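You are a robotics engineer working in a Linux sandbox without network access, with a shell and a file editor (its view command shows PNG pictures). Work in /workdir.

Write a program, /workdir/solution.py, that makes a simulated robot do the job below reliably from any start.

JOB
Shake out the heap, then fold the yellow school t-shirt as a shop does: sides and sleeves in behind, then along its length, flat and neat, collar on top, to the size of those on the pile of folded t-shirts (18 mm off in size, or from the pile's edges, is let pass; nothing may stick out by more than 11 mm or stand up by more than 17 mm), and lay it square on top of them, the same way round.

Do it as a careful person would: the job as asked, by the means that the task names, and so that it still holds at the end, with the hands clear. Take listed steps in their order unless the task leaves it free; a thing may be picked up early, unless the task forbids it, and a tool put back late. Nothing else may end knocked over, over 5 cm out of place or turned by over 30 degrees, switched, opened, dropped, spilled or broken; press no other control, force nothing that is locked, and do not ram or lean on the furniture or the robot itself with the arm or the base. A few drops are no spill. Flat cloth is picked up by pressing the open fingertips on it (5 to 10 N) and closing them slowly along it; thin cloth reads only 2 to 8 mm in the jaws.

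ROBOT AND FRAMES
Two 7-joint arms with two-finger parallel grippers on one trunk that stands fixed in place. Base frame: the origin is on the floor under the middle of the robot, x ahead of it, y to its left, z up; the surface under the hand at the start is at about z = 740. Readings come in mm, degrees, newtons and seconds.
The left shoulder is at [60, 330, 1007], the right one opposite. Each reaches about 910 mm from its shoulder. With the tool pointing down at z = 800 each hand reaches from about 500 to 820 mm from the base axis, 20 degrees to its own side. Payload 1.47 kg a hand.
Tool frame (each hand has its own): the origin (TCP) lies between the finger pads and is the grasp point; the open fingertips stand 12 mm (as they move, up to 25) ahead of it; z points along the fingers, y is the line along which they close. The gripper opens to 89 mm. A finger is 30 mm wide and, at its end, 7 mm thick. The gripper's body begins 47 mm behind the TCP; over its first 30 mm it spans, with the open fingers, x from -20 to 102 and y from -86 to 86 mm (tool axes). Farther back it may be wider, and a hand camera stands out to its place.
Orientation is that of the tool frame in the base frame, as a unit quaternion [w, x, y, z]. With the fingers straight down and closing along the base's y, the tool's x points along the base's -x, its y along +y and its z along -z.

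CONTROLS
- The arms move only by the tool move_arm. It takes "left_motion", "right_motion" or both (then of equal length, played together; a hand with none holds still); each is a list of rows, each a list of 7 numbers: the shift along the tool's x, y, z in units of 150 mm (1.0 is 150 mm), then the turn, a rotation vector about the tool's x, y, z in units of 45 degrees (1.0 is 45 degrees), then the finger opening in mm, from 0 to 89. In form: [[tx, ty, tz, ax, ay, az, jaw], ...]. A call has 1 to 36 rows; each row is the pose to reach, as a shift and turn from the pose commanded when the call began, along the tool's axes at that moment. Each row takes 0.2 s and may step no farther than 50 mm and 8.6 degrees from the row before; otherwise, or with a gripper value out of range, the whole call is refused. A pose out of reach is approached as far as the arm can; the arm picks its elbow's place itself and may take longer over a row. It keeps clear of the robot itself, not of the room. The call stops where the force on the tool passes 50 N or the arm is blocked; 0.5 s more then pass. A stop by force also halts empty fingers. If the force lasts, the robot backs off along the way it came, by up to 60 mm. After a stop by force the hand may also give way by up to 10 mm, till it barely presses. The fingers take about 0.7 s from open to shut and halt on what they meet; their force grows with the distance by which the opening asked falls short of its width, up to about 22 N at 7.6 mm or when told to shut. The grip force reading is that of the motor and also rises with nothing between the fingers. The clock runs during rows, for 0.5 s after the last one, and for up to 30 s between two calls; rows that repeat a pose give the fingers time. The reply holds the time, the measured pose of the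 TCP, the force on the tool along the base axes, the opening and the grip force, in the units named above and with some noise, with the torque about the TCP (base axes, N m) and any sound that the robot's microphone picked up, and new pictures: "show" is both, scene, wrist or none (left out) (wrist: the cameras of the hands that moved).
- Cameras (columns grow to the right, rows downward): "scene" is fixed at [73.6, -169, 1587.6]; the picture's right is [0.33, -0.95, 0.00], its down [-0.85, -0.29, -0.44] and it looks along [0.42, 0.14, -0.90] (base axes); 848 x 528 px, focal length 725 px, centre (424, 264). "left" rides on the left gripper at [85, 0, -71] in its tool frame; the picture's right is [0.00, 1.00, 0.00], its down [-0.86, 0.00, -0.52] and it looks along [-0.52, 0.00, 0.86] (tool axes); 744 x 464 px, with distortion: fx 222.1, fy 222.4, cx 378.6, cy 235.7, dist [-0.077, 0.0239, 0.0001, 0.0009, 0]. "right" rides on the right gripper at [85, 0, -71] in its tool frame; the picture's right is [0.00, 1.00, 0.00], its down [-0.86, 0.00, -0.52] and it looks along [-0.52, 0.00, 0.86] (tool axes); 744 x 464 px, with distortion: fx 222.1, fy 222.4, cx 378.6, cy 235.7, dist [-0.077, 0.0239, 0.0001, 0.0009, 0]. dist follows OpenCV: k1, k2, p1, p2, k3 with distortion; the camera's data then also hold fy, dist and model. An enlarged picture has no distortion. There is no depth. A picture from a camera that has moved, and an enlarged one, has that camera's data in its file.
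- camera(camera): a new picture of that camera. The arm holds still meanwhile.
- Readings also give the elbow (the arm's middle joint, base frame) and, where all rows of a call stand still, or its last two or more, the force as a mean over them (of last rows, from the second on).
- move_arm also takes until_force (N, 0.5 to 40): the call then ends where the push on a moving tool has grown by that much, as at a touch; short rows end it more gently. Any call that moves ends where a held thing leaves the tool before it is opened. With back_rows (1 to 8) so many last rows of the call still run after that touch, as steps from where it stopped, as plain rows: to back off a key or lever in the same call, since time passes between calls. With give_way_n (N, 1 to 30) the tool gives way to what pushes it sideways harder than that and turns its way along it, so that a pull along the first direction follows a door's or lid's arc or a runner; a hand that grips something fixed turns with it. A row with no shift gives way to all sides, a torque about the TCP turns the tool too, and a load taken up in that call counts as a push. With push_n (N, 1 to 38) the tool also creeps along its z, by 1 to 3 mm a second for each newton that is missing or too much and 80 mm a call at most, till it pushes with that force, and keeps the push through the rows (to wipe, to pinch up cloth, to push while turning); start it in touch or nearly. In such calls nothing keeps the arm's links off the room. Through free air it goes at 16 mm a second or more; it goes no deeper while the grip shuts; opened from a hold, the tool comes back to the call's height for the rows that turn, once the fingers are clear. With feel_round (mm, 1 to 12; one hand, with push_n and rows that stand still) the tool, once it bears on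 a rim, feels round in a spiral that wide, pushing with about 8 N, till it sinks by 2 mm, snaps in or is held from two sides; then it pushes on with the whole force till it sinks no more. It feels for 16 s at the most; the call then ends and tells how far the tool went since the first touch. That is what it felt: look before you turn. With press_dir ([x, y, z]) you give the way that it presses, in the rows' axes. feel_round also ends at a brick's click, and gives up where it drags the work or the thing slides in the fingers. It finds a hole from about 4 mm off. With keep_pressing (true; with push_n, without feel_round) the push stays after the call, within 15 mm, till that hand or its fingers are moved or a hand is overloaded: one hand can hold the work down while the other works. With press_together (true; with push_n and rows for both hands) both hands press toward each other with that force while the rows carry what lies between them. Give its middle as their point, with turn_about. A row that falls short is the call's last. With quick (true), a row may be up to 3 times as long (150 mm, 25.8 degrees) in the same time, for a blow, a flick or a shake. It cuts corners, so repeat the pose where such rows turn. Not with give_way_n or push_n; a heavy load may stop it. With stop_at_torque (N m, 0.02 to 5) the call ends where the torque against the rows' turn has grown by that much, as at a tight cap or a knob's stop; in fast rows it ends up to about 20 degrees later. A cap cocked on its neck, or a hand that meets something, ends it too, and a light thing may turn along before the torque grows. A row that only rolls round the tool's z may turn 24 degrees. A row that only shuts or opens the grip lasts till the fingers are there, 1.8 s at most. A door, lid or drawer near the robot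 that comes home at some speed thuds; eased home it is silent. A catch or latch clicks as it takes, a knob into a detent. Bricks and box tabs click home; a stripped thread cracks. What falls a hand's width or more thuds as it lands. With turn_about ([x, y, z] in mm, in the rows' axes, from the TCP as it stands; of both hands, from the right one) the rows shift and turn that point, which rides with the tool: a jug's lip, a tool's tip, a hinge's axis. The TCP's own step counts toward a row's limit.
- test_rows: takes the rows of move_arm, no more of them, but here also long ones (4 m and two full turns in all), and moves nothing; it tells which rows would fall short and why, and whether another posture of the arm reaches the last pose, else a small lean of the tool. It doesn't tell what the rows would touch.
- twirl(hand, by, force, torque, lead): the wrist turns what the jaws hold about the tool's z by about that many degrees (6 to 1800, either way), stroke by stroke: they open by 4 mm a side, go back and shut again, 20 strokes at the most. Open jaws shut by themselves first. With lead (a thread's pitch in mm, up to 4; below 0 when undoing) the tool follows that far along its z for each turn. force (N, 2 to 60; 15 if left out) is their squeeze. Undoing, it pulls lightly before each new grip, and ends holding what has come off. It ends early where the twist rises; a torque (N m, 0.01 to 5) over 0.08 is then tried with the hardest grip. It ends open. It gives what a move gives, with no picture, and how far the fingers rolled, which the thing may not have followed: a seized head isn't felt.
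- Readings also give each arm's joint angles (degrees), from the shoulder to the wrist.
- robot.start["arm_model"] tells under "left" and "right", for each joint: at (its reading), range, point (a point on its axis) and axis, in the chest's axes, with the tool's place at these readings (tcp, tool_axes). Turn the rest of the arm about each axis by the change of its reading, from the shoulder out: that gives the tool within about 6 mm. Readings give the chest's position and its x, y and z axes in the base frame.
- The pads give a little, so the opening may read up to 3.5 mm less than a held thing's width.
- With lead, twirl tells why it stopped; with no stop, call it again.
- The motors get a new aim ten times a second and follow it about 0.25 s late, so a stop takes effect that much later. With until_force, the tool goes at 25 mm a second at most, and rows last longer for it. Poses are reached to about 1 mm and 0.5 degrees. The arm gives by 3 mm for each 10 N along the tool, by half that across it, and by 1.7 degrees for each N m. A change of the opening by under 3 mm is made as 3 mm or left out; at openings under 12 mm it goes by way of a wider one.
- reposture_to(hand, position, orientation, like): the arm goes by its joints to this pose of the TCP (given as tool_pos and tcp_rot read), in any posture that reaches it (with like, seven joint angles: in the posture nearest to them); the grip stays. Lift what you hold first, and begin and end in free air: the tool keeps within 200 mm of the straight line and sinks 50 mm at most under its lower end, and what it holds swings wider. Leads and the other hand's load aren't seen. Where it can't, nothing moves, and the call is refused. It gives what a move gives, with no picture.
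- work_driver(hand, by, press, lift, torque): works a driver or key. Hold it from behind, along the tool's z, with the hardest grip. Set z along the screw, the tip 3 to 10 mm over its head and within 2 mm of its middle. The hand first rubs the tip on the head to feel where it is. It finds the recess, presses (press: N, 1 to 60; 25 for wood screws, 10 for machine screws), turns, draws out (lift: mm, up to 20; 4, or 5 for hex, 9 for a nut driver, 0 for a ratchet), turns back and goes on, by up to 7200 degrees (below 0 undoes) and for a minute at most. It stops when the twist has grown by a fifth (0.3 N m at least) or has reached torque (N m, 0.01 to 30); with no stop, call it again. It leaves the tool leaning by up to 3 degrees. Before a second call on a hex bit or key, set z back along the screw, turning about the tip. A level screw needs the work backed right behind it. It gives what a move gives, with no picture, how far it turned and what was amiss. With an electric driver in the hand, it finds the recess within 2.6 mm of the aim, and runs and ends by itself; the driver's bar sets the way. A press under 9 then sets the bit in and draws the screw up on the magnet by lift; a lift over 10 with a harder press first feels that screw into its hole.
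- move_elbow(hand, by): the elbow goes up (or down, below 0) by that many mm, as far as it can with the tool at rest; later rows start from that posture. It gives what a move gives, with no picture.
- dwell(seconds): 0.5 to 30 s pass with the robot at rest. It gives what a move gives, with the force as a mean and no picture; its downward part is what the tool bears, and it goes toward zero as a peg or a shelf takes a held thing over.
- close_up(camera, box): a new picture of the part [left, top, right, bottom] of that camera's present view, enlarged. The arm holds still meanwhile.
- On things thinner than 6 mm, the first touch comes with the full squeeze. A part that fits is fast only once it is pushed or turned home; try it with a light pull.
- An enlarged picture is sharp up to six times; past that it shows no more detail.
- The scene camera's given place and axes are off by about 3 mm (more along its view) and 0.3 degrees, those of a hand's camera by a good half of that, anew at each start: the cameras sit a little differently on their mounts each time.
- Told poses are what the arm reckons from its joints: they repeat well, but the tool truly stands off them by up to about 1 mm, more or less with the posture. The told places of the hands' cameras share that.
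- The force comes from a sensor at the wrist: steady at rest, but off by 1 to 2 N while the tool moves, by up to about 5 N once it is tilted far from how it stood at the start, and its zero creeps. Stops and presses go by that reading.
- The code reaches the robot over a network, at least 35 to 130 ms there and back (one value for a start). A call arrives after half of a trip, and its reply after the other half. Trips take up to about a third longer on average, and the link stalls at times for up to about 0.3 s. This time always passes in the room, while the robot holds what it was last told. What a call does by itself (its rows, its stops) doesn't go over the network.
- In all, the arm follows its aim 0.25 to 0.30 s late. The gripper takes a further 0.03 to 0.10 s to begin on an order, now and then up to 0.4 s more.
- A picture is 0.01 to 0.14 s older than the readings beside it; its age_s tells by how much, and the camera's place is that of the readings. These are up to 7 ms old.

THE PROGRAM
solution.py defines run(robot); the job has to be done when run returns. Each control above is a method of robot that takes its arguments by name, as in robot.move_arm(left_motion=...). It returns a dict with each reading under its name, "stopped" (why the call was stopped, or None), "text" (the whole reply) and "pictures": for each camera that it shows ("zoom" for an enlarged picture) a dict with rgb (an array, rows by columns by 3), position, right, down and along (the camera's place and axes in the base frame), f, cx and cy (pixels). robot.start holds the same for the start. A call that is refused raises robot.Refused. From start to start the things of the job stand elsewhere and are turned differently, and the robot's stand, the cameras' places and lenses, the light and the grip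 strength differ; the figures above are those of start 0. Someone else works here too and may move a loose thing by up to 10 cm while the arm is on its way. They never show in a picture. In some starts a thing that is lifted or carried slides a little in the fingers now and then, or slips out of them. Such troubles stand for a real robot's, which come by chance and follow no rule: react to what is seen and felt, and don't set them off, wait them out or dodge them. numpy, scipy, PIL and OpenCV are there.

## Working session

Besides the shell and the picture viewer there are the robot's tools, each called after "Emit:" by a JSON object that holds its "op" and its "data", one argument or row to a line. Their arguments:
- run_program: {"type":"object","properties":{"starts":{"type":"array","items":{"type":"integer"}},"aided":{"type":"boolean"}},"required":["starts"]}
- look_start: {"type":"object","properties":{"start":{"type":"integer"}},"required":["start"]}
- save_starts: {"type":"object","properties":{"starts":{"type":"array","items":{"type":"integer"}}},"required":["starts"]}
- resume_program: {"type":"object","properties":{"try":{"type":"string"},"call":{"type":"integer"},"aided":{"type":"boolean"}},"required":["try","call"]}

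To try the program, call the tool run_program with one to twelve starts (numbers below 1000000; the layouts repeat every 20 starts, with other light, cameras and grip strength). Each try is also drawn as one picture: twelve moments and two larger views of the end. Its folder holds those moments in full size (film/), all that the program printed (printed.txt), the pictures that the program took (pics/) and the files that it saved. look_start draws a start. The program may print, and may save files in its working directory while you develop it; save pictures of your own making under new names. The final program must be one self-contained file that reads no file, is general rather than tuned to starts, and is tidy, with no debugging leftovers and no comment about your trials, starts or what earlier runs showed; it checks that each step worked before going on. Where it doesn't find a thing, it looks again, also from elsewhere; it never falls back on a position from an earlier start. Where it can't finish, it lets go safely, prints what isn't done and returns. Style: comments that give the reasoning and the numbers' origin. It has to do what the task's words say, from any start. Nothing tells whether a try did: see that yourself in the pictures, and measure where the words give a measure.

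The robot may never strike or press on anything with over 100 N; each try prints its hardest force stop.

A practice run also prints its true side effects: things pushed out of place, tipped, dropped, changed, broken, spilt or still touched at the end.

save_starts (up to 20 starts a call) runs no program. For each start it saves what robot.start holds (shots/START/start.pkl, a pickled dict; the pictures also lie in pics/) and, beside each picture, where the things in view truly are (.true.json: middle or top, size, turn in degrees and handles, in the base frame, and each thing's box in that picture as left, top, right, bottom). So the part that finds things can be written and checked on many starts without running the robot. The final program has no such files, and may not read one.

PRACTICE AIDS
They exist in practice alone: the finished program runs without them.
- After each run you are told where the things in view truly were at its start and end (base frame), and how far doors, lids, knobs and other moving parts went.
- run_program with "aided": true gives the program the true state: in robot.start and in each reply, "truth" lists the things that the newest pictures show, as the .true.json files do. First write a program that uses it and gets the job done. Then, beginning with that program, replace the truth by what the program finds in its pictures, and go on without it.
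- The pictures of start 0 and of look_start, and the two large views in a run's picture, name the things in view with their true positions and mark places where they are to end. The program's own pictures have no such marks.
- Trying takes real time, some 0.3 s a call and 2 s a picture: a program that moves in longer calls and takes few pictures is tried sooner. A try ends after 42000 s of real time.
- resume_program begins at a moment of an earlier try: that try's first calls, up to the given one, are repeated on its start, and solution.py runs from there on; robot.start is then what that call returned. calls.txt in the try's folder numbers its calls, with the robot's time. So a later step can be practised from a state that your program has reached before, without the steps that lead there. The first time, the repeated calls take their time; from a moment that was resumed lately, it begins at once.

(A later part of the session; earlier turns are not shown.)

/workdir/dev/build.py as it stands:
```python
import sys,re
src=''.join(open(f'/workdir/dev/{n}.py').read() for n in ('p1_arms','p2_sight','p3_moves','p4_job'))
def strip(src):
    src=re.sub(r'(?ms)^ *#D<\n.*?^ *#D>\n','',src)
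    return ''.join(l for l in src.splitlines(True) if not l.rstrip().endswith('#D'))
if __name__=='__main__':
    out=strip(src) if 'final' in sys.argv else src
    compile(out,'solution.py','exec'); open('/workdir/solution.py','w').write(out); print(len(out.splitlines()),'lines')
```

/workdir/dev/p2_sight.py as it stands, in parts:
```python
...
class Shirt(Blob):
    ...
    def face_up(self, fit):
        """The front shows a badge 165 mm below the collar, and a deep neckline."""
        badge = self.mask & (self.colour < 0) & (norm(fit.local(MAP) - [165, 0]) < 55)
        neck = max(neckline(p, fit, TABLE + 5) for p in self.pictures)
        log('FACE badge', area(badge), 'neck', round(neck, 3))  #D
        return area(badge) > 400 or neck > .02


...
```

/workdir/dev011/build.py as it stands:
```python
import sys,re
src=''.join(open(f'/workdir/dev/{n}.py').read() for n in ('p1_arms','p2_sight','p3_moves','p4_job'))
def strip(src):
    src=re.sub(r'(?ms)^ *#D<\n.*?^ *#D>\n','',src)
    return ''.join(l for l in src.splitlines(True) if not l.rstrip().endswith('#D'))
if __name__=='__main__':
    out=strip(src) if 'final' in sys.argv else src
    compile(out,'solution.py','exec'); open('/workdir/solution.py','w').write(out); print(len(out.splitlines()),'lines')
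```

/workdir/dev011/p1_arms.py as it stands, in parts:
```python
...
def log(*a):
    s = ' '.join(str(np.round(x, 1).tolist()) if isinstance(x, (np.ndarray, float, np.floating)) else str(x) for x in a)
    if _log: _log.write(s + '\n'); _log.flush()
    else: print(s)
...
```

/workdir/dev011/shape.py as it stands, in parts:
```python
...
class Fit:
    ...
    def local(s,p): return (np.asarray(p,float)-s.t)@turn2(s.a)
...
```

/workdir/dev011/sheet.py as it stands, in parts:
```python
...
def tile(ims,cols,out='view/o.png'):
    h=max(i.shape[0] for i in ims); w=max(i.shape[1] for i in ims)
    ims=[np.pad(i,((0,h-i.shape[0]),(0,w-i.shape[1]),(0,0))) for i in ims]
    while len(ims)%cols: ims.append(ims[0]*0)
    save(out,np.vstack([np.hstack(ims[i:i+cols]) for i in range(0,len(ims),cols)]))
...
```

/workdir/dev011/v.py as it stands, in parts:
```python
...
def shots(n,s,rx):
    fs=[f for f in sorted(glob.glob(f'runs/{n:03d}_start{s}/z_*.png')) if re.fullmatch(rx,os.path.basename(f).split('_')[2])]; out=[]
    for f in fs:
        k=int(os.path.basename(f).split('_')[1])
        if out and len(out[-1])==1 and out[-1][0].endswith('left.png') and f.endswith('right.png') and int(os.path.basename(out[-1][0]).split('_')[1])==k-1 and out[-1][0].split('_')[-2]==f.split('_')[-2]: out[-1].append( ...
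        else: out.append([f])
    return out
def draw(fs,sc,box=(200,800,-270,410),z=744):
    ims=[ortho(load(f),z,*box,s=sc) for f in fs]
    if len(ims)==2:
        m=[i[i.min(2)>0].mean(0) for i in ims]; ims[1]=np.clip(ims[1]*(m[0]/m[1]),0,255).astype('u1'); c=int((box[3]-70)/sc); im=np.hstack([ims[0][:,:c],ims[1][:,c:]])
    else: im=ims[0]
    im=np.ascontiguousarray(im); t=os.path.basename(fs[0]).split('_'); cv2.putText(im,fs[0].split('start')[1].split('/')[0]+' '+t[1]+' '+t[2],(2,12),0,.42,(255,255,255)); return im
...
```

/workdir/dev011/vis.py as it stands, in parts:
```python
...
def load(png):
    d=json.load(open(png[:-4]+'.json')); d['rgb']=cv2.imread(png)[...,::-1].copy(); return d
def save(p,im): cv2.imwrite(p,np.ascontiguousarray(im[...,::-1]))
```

View /workdir/view/o.png

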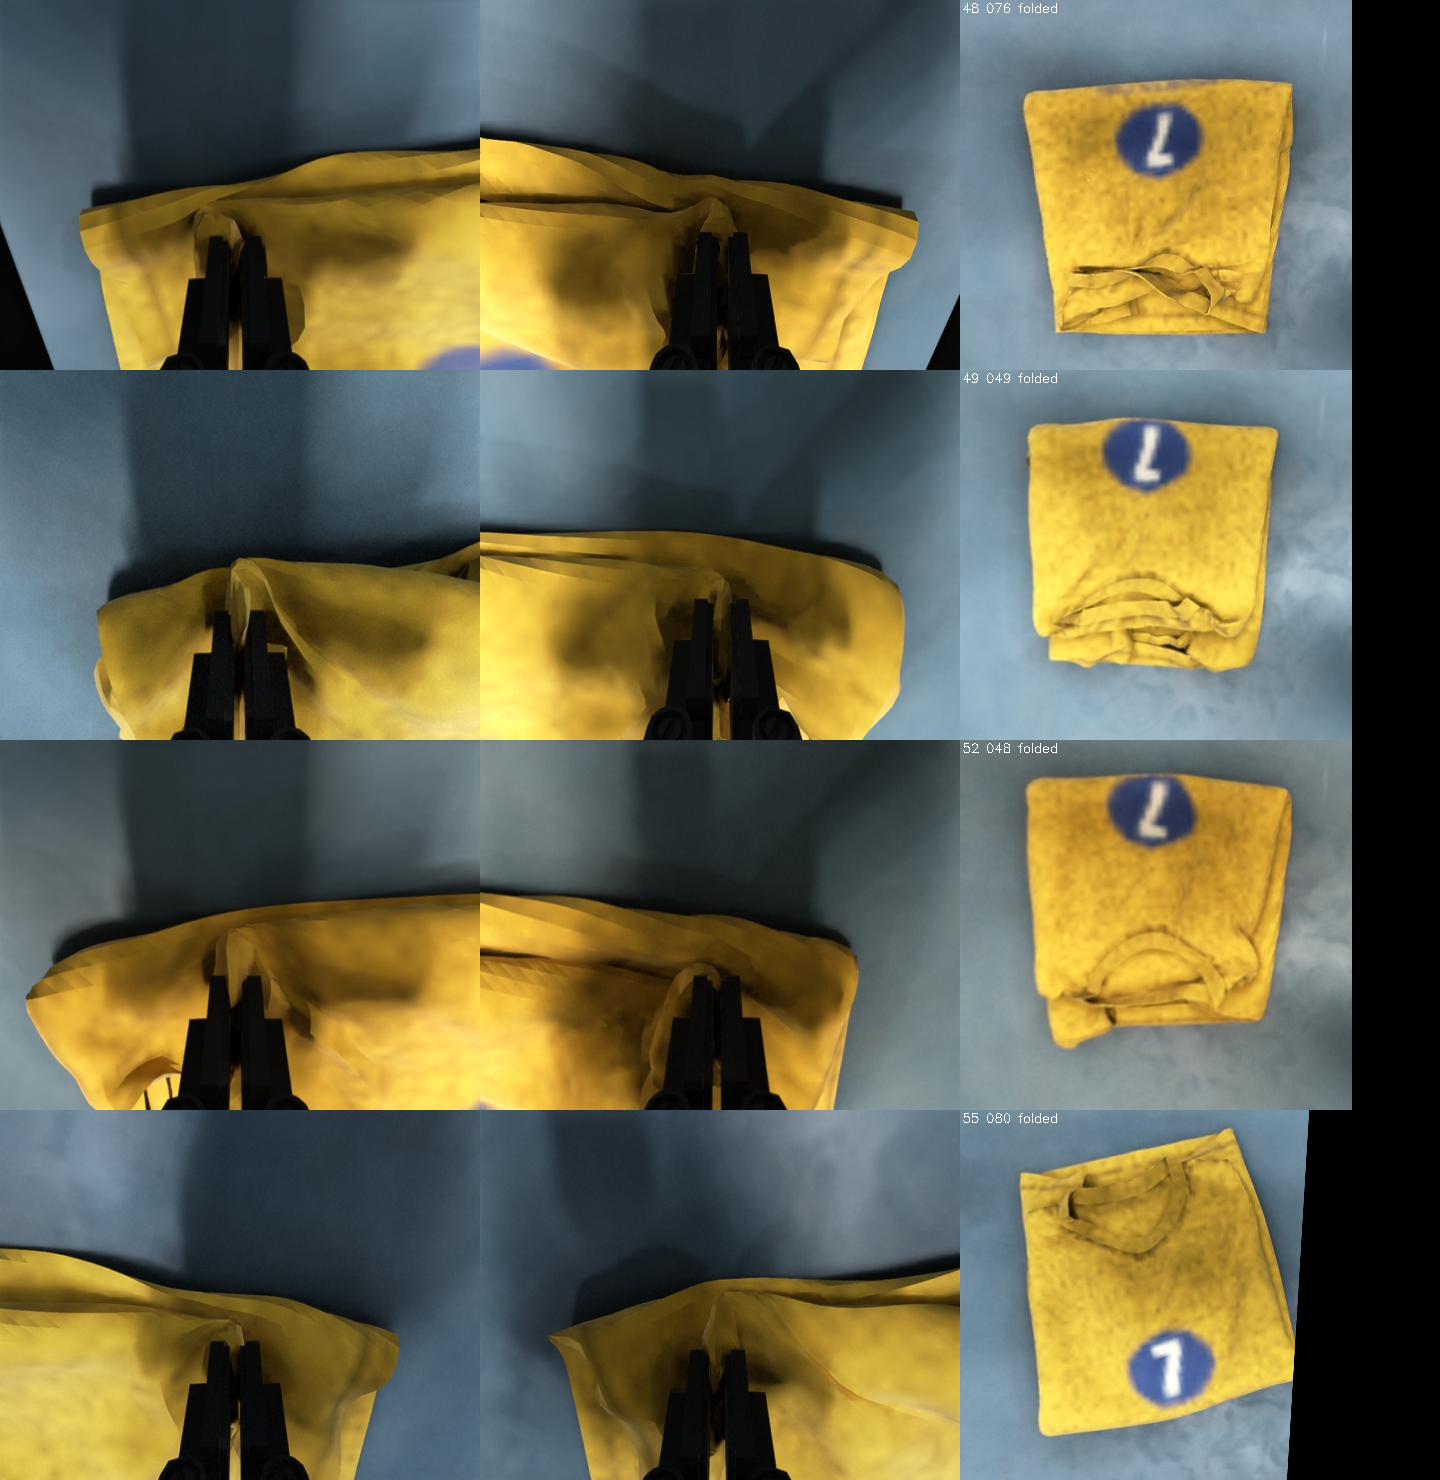

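```bash
cd /workdir; python - <<'E'
import sys; sys.path.insert(0,'dev')
from v import *
ims=[]
for s in range(48,60):
    L=open(f'runs/012_start{s}/log.txt').read()
    m=re.search(r"PINCH length \[\('left', (\[.*?\]).*'right', (\[.*?\])",L); a,b=eval(m[1]),eval(m[2]); 
    seg=L[m.end():]; seg=seg[:seg.index('SNAP length')]
    fs=shots(12,s,'sleeves')[-1]; x=a[0]; box=(x-75,x+75,-75,215); im=draw(fs,.8,box=box,z=748)
    for p in (a,b):
        c=(int((box[3]-p[1])/.8),int((box[1]-p[0])/.8)); cv2.line(im,(c[0]-19,c[1]),(c[0]+19,c[1]),(255,0,0),1)
    cv2.putText(im,' '.join(re.findall(r'open (\S+) F',seg)[-2:])+(' EMPTY' if 'EMPTY' in seg else ''),(2,28),0,.45,(255,255,255))
    fs=shots(12,s,'folded')[0]; n=eval(re.search(r'SNAP folded.*neck (\[.*?\])',L)[1]); x=n[0]+(20 if n[0]<500 else -20)
    ims.append(np.vstack([im,draw(fs,.8,box=(x-75,x+75,-75,215),z=758)]))
tile(ims,4)
E
```

```text
(no output)
```

View /workdir/view/o.png

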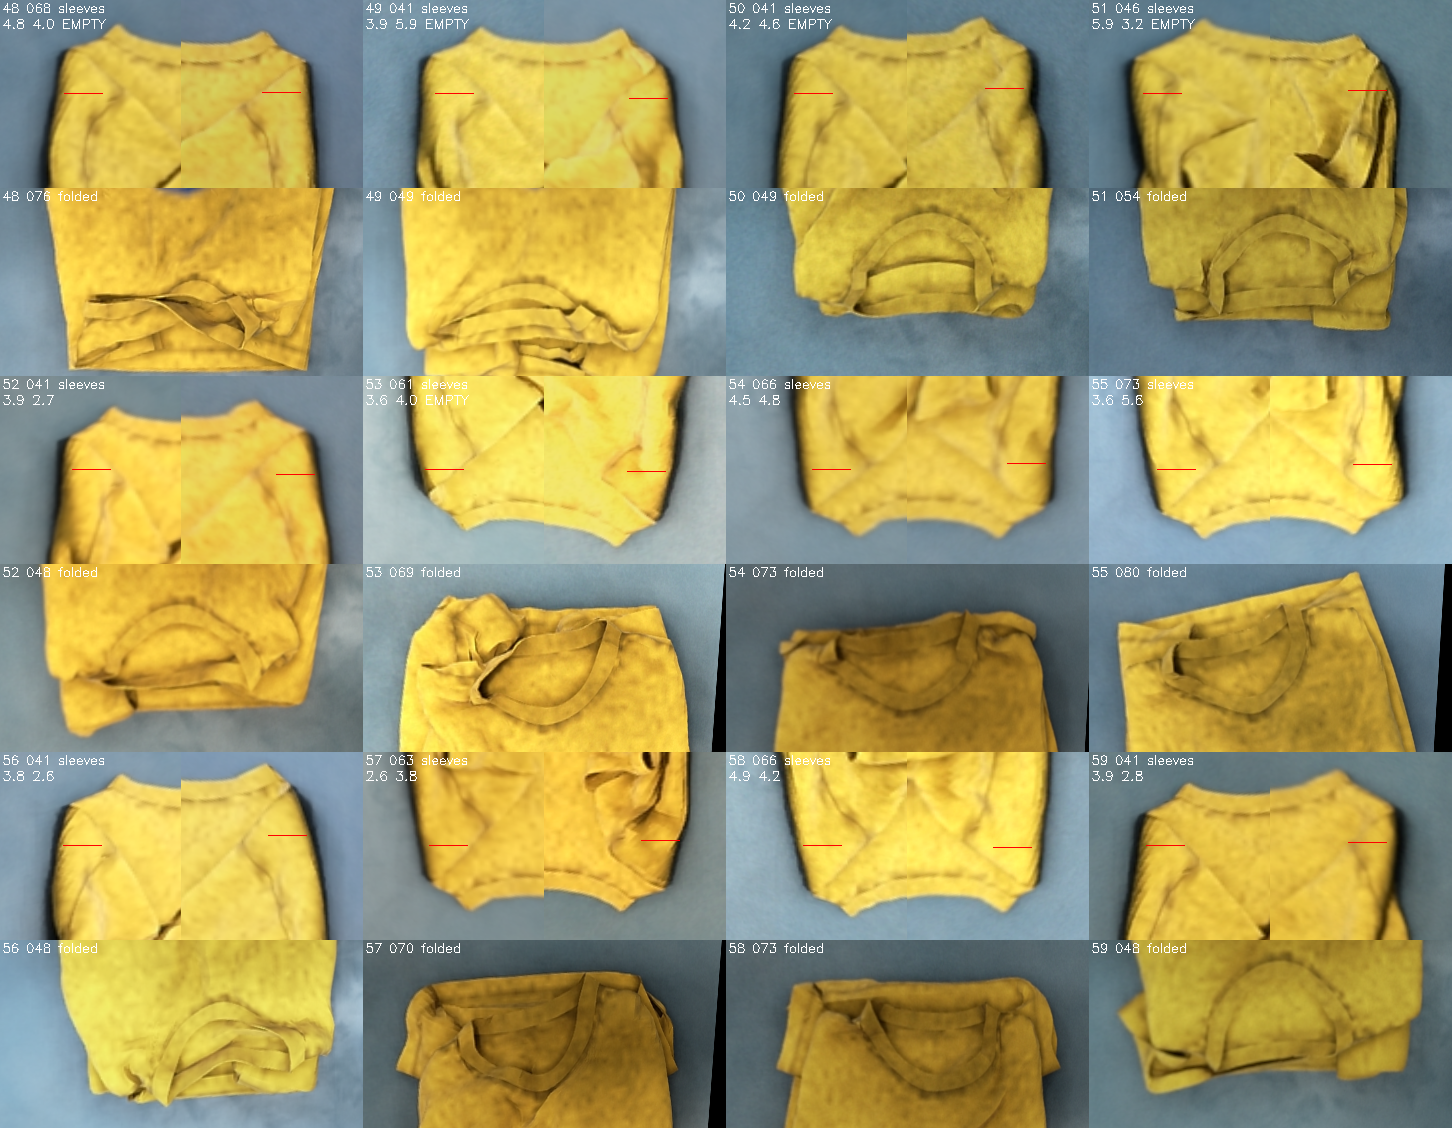

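```bash
cd /workdir; for s in $(seq 48 59); do echo "== $s"; grep -E '^(FIT|FACE|EMPTY|SETBACK|PINCH hemfold)' runs/012_start$s/log.txt | sed "s/{'top': //; s/'body': //; s/}//; s/\[.*//; s/FIT/|/; s/FACE badge/b/; s/neck/n/" | tr '\n' ' '; echo; done; python dev/v.py 12 48,49,52,53,54,56,58,59 'look' 8 3.6
```

```text
== 48
| (0.35, -25), (0.24, -25) None  | (1.0, -134), (0.37, -141) None  | (0.28, 164), (0.74, 171) (338, 6, 168)  | (1.0, -1), (1.0, -3) (316, 4, 0)  | (0.93, 1), (1.0, -2) (340, 7, 0)  b 4148.0 n 0.0 | (1.0, -180), (1.0, -179) (302, 2, 180)  | (0.82, -179), (1.0, -180) (345, 6, -180)  b 0.0 n 0.0 SETBACK a move was cut short | (0.82, -179), (1.0, -180) (346, 8, -178)  b 0.0 n 0.0 PINCH hemfold  PINCH hemfold  EMPTY  
== 49
| (0.07, 42), (0.26, 154) None  | (0.0, 4), (0.59, -92) (340, 8, 3)  | (1.0, 178), (1.0, 180) (334, 6, 180)  b 0.0 n 0.0 PINCH hemfold  PINCH hemfold  EMPTY  
== 50
| (0.4, 153), (0.26, 154) None  | (0.0, -145), (0.59, 8) (337, 6, 8)  | (1.0, 180), (1.0, 179) (329, 4, 179)  b 0.0 n 0.0 PINCH hemfold  PINCH hemfold  EMPTY  
== 51
| (0.38, 154), (0.26, 154) None  | (0.0, 8), (0.53, -88) (318, 6, 7)  | (1.0, -179), (1.0, -180) (327, 8, -179)  b 0.0 n 0.0 | (0.95, 177), (1.0, 179) (331, 14, -180)  b 0.0 n 0.0 PINCH hemfold  PINCH hemfold  EMPTY  
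== 52
| (0.15, 64), (0.1, 63) None  | (0.0, 4), (0.5, -90) (335, 8, 5)  | (1.0, 179), (1.0, 179) (311, 6, -179)  b 0.0 n 0.0 PINCH hemfold  PINCH hemfold  
== 53
| (0.42, 28), (0.29, 28) None  | (0.55, -76), (0.55, -80) (285, 7, 21)  | (0.62, -180), (0.81, 175) (287, 5, -179)  | (0.88, 1), (1.0, 2) (321, 4, 1)  | (0.2, 2), (0.6, -1) (350, 5, -1)  | (1.0, 180), (1.0, 179) (354, 4, 179)  b 3776.0 n 0.0 b 3756.0 n 0.0 | (1.0, 0), (0.98, -1) (322, 15, 1)  b 0.0 n 0.0 PINCH hemfold  PINCH hemfold  EMPTY  
== 54
| (0.38, 29), (0.28, 29) None  | (0.35, -105), (0.63, -78) (272, 14, 12)  | (0.93, 177), (0.41, 174) None  | (0.68, 179), (1.0, 178) (343, 6, 178)  | (1.0, 0), (1.0, 1) (299, 7, 2)  | (1.0, 1), (1.0, 2) (341, 2, 1)  b 0.0 n 0.0 | (1.0, 3), (1.0, 3) (349, 7, 3)  b 0.0 n 0.0 | (1.0, 2), (1.0, 2) None  b 0.0 n 0.0 PINCH hemfold  PINCH hemfold  
== 55
| (0.42, 29), (0.29, 29) None  | (0.35, -150), (0.38, -88) (275, 6, 16)  | (0.45, 179), (0.26, 179) (260, 9, 178)  | (0.9, 7), (0.5, 10) (268, 13, 4)  SETBACK a move was cut short | (0.9, 6), (0.59, 11) (273, 12, 5)  | (0.72, 0), (1.0, 1) (343, 8, 3)  | (1.0, -176), (0.88, 179) (319, 5, 178)  b 4500.0 n 0.0 | (0.28, -13), (0.59, 176) (345, 3, 177)  | (1.0, -1), (1.0, -1) (332, 5, 0)  b 0.0 n 0.0 PINCH hemfold  PINCH hemfold  EMPTY  EMPTY  
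== 56
| (0.15, 64), (0.21, 156) None  | (0.0, 8), (0.59, 9) (338, 6, 8)  | (1.0, 178), (1.0, 179) (345, 7, -179)  b 0.0 n 0.0 PINCH hemfold  PINCH hemfold  
== 57
| (0.0, -132), (0.29, -157) None  | (0.62, 165), (0.24, -125) None  | (1.0, 145), (0.4, 145) None  | (0.38, 174), (0.79, -179) (346, 5, -176)  | (1.0, 0), (1.0, 2) (349, 7, -1)  b 0.0 n 0.0 | (0.97, 1), (1.0, 2) (348, 4, 0)  b 0.0 n 0.0 PINCH hemfold  PINCH hemfold  
== 58
| (0.42, 29), (0.29, 29) None  | (0.0, -57), (0.26, -89) (310, 5, 14)  | (0.97, 178), (0.88, 178) (316, 6, -180)  | (0.72, 178), (1.0, -179) (341, 3, -178)  | (1.0, -1), (1.0, -1) (337, 3, 0)  b 0.0 n 0.0 | (1.0, 4), (1.0, 4) (339, 9, 5)  | (0.88, -2), (1.0, -1) (349, 3, -1)  b 0.0 n 0.0 | (1.0, 1), (1.0, 2) None  b 0.0 n 0.0 PINCH hemfold  PINCH hemfold  
== 59
| (0.05, 42), (0.26, 154) None  | (0.0, 4), (0.59, 3) (341, 6, 5)  | (1.0, -180), (1.0, 179) (346, 4, 180)  b 0.0 n 0.0 PINCH hemfold  PINCH hemfold  
```

View /workdir/view/o.png

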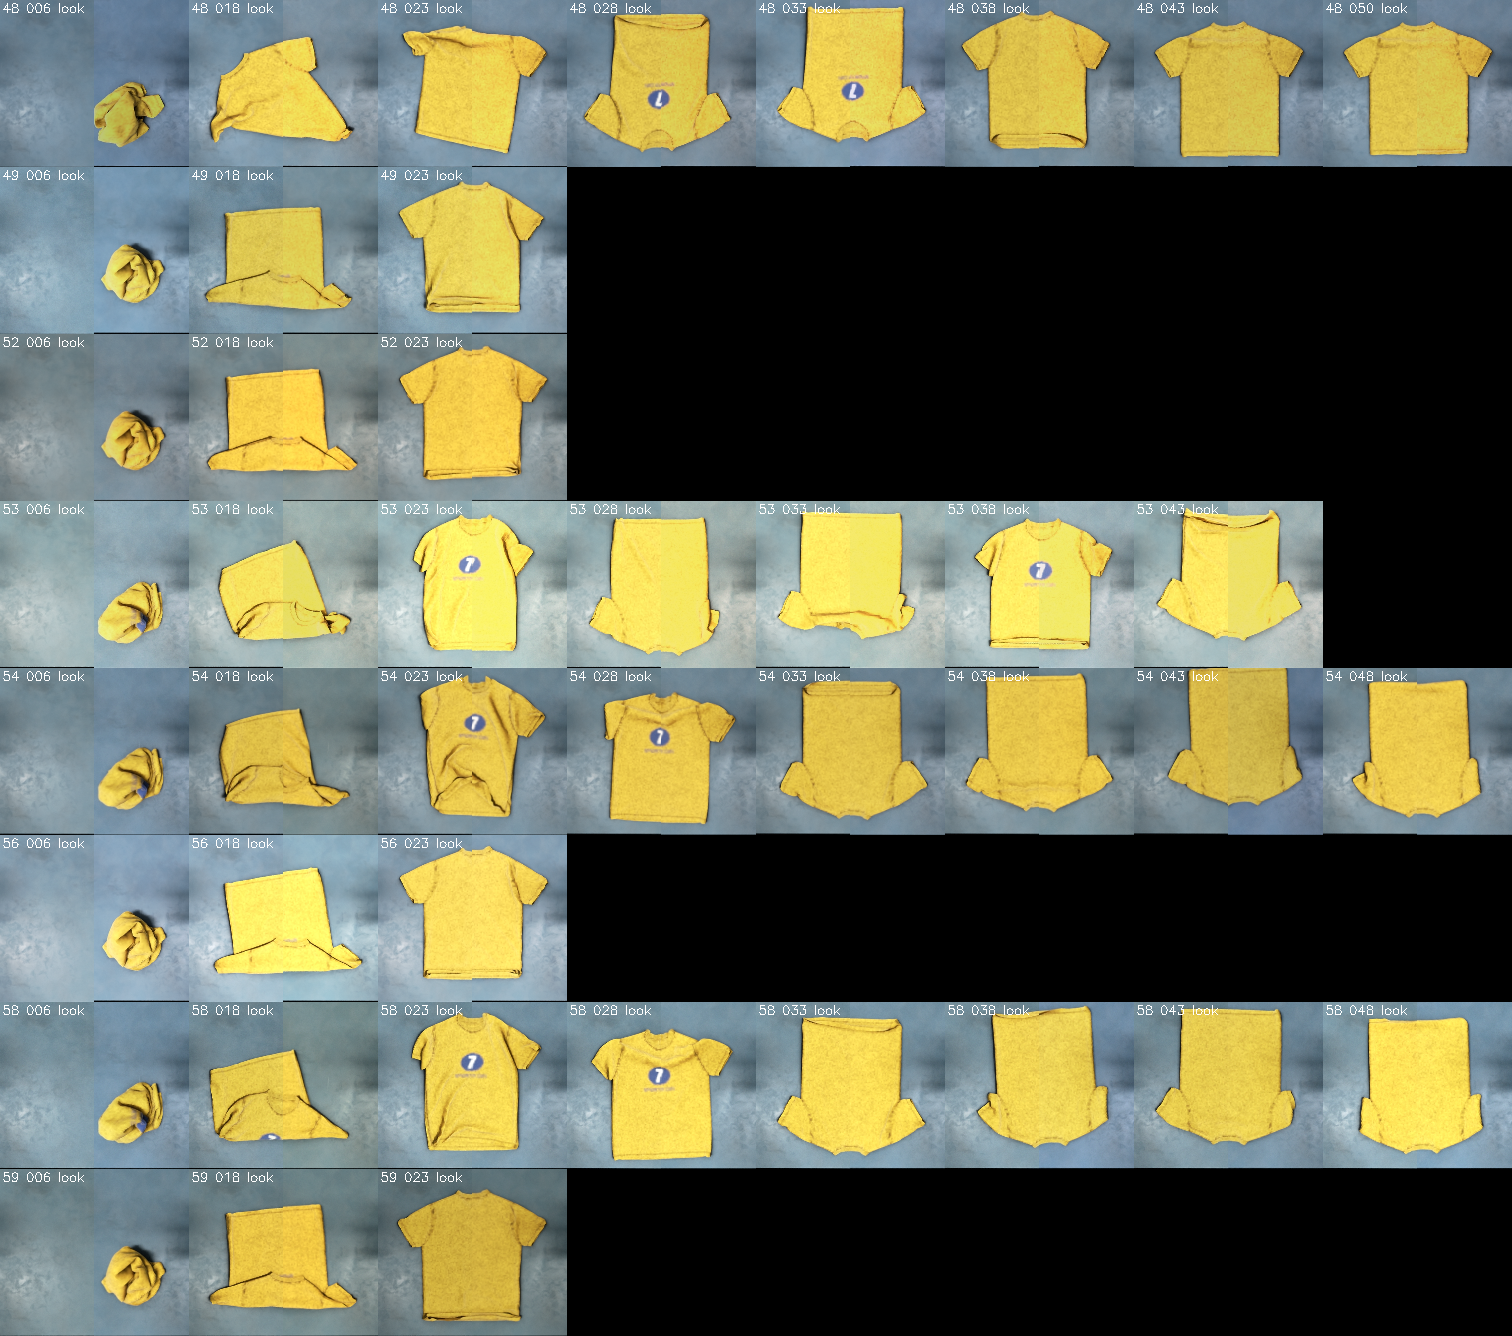

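```bash
cd /workdir; python - <<'E'
import sys; sys.path.insert(0,'dev')
from v import *
ims=[]
for s,n in ((48,28),(48,38),(48,43),(49,23),(52,23),(56,23),(59,23),(53,38),(53,43),(54,33),(58,33),(57,0)):
    L=open(f'runs/012_start{s}/log.txt').read()
    F=shots(12,s,'look'); fs=[f for f in F if int(os.path.basename(f[0]).split('_')[1])==n][0] if n else F[4]
    n=int(os.path.basename(fs[0]).split('_')[1]); m=re.search(rf'SNAP look n {n} own (.*) neck (.*) open',L); own=np.array(eval(m[1])); neck=eval(m[2])
    x=own[:2,0].mean(); im=draw(fs,.8,box=(x-70,x+70,-125,270),z=746); fl=re.search(r'FLAT length (\S+)',L[m.end():m.end()+400])
    cv2.putText(im,f'corner-neck {abs(x-neck[0]):.0f} z {own[0,2]:.0f} {own[1,2]:.0f} len {fl and fl[1]}',(120,12),0,.42,(255,255,255))
    for p in own[:2]: cv2.circle(im,(int((270-p[1])/.8),int((x+70-p[0])/.8)),3,(255,0,0),-1)
    ims.append(im)
tile(ims,3)
E
```

```text
(no output)
```

View /workdir/view/o.png

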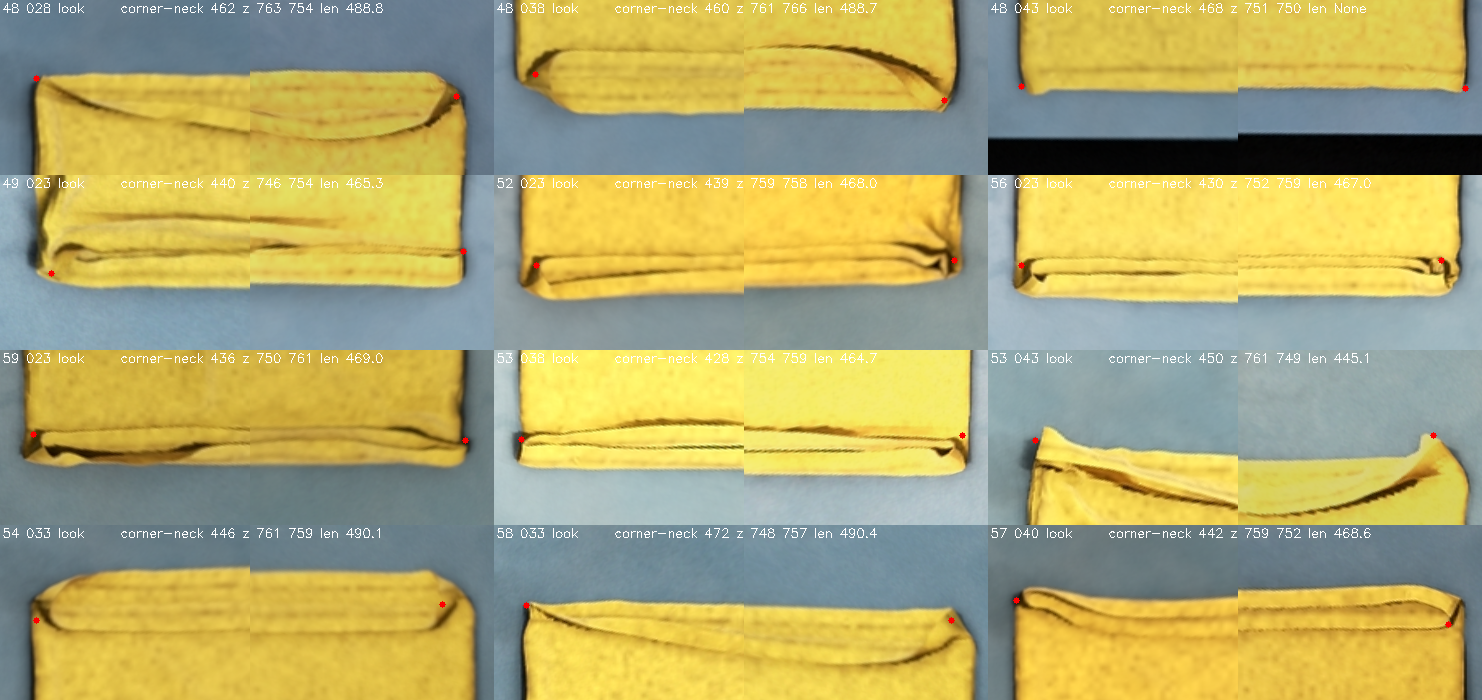

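```bash
cd /workdir
cat > /tmp/c.py <<'E'
import sys; sys.path.insert(0,'dev')
from v import *
import build
g={}; exec(build.src,g); g['log']=lambda *a:None
im=np.full((540,640,3),255,'u1')
for (s,n),col in zip(((49,23),(56,23),(59,23),(48,38),(58,33),(54,33),(48,43),(54,38),(48,33)),[(255,0,0)]*3+[(0,160,0)]*3+[(0,0,255)]*3):
    fs=[f for f in shots(12,s,'look') if int(os.path.basename(f[0]).split('_')[1])==n][0]
    P=[load(f) for f in fs]
    for p in P:
        for k in ('position','right','down','along'): p[k]=np.array(p[k])
    sh=g['Shirt'](P); fit=g['fit_parts'](sh)['body']; r=fit.local(sh.rim)
    for a,b in r: cv2.circle(im,(int(320+b),int(20+a)),0,col,-1)
    t=[r[np.argmax(k*r[:,1])].round().tolist() for k in (1,-1)]
    print(s,n,'top',r[:,0].min().round(),'end',np.percentile(r[(abs(r[:,1])<120)&(r[:,0]>400),0],50).round(),'tips',t,'w',[np.ptp(r[abs(r[:,0]-d)<5,1]).round() for d in (250,320,400,440)])
for a,b in g['EDGE']: cv2.circle(im,(int(320+b),int(20+a)),1,(0,0,0),-1)
save('view/o.png',cv2.resize(im,None,fx=1.6,fy=1.6,interpolation=cv2.INTER_AREA))
E
python /tmp/c.py; grep -h -o "out of reach.*" runs/00[4589]*/log.txt runs/01*/log.txt | sed 's/[0-9.]\+/N/g' | sort | uniq -c | sort -rn | head; grep -h -A2 "own body\|robot itself\|trunk" runs/0*/log.txt | cut -c1-260 | head -20; cat dev/e12.py | head -40
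```

```text
49 23 top -1.0 end 464.0 tips [[126.0, 254.0], [111.0, -266.0]] w [np.float64(344.0), np.float64(340.0), np.float64(336.0), np.float64(338.0)]
56 23 top -1.0 end 466.0 tips [[114.0, 264.0], [113.0, -270.0]] w [np.float64(354.0), np.float64(352.0), np.float64(350.0), np.float64(352.0)]
59 23 top -1.0 end 468.0 tips [[115.0, 268.0], [118.0, -268.0]] w [np.float64(356.0), np.float64(350.0), np.float64(348.0), np.float64(348.0)]
48 38 top -1.0 end 487.0 tips [[121.0, 263.0], [122.0, -267.0]] w [np.float64(350.0), np.float64(348.0), np.float64(348.0), np.float64(350.0)]
58 33 top -1.0 end 491.0 tips [[120.0, 261.0], [118.0, -269.0]] w [np.float64(358.0), np.float64(358.0), np.float64(358.0), np.float64(359.0)]
54 33 top 1.0 end 491.0 tips [[113.0, 263.0], [116.0, -268.0]] w [np.float64(354.0), np.float64(353.0), np.float64(350.0), np.float64(350.0)]
48 43 top 0.0 end 478.0 tips [[104.0, 265.0], [107.0, -267.0]] w [np.float64(354.0), np.float64(354.0), np.float64(354.0), np.float64(354.0)]
54 38 top -3.0 end 484.0 tips [[106.0, 262.0], [107.0, -266.0]] w [np.float64(358.0), np.float64(358.0), np.float64(358.0), np.float64(356.0)]
48 33 top -2.0 end 476.0 tips [[105.0, 270.0], [117.0, -264.0]] w [np.float64(352.0), np.float64(350.0), np.float64(348.0), np.float64(346.0)]
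     15 out of reach, approached as far as the arm can: row N (row N: joint N at its end (N is at the shoulder); short by N mm and N degrees)
      4 out of reach, approached as far as the arm can: row N (row N: the arm would meet the robot's body; short by N mm and N degrees)
      2 out of reach, approached as far as the arm can: row N (row N: the arm would meet the other arm; short by N mm and N degrees)
      1 out of reach, approached as far as the arm can: row N (row N: the arm is stretched; short by N mm and N degrees)

def run(robot):
    arms = Arms(robot); arms.reposture()
    def plan(side, xs, bites):
        own, other = HANDS if side > 0 else HANDS[::-1]
        grips = [Grip(h, (x, WORK_Y + side * v), (0, -side), 45, height=20) for h, x, v in zip((own, other), xs, bites)]
        for g in grips: g.yaw = 180 * SIDE[g.hand]
        legs = pinch_legs(grips, {})[:3]
        for a in np.linspace(0, np.pi, 7)[1:]:
            legs.append(leg({g.hand: tips_at(g.hand, g.spot + g.inward * (v - 106) * (1 - np.cos(a)), 22 + .84 * (v - 106) * np.sin(a), g.yaw, 0) for g, v in zip(grips, bites)}, QUICK))
        return legs
    class T:
        Refused = robot.Refused
        def move_arm(s, quick=None, **k):
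            r = robot.test_rows(**k); log(r['text'][:700]); return arms.reply
    for side in (1, -1):
        for xs, bites in (((590, 300), (220, 149)), ((590, 270), (175, 149)), ((715, 435), (149, 220)), ((735, 455), (149, 175))):
            legs = plan(side, xs, bites); log('CASE', side, xs, bites, 'gap', arms.gap(legs))
            rows = arms.rows(legs); keep_aim = dict(arms.aim); arms.robot = T()
            try: arms.play({h: rows[:, k] for k, h in enumerate(HANDS)}, None)
            except Exception as e: log(repr(e))
            arms.aim = keep_aim; arms.robot = robot
    for xs, bites in (((590, 300), (220, 149)), ((590, 270), (175, 149)), ((715, 435), (149, 175))):
        try:
            arms.go(*plan(1, xs, bites)); log({h: (arms.reply[h + '_elbow'], arms.reply[h + '_joint angles']) for h in HANDS})
            robot.camera(camera='scene')
        except Setback as why: log('SETBACK', why)
        stand_back(arms, [leg({h: arms.at(h, z=900) for h in HANDS}, QUICK)], {h: view_pose(h) for h in HANDS})
```

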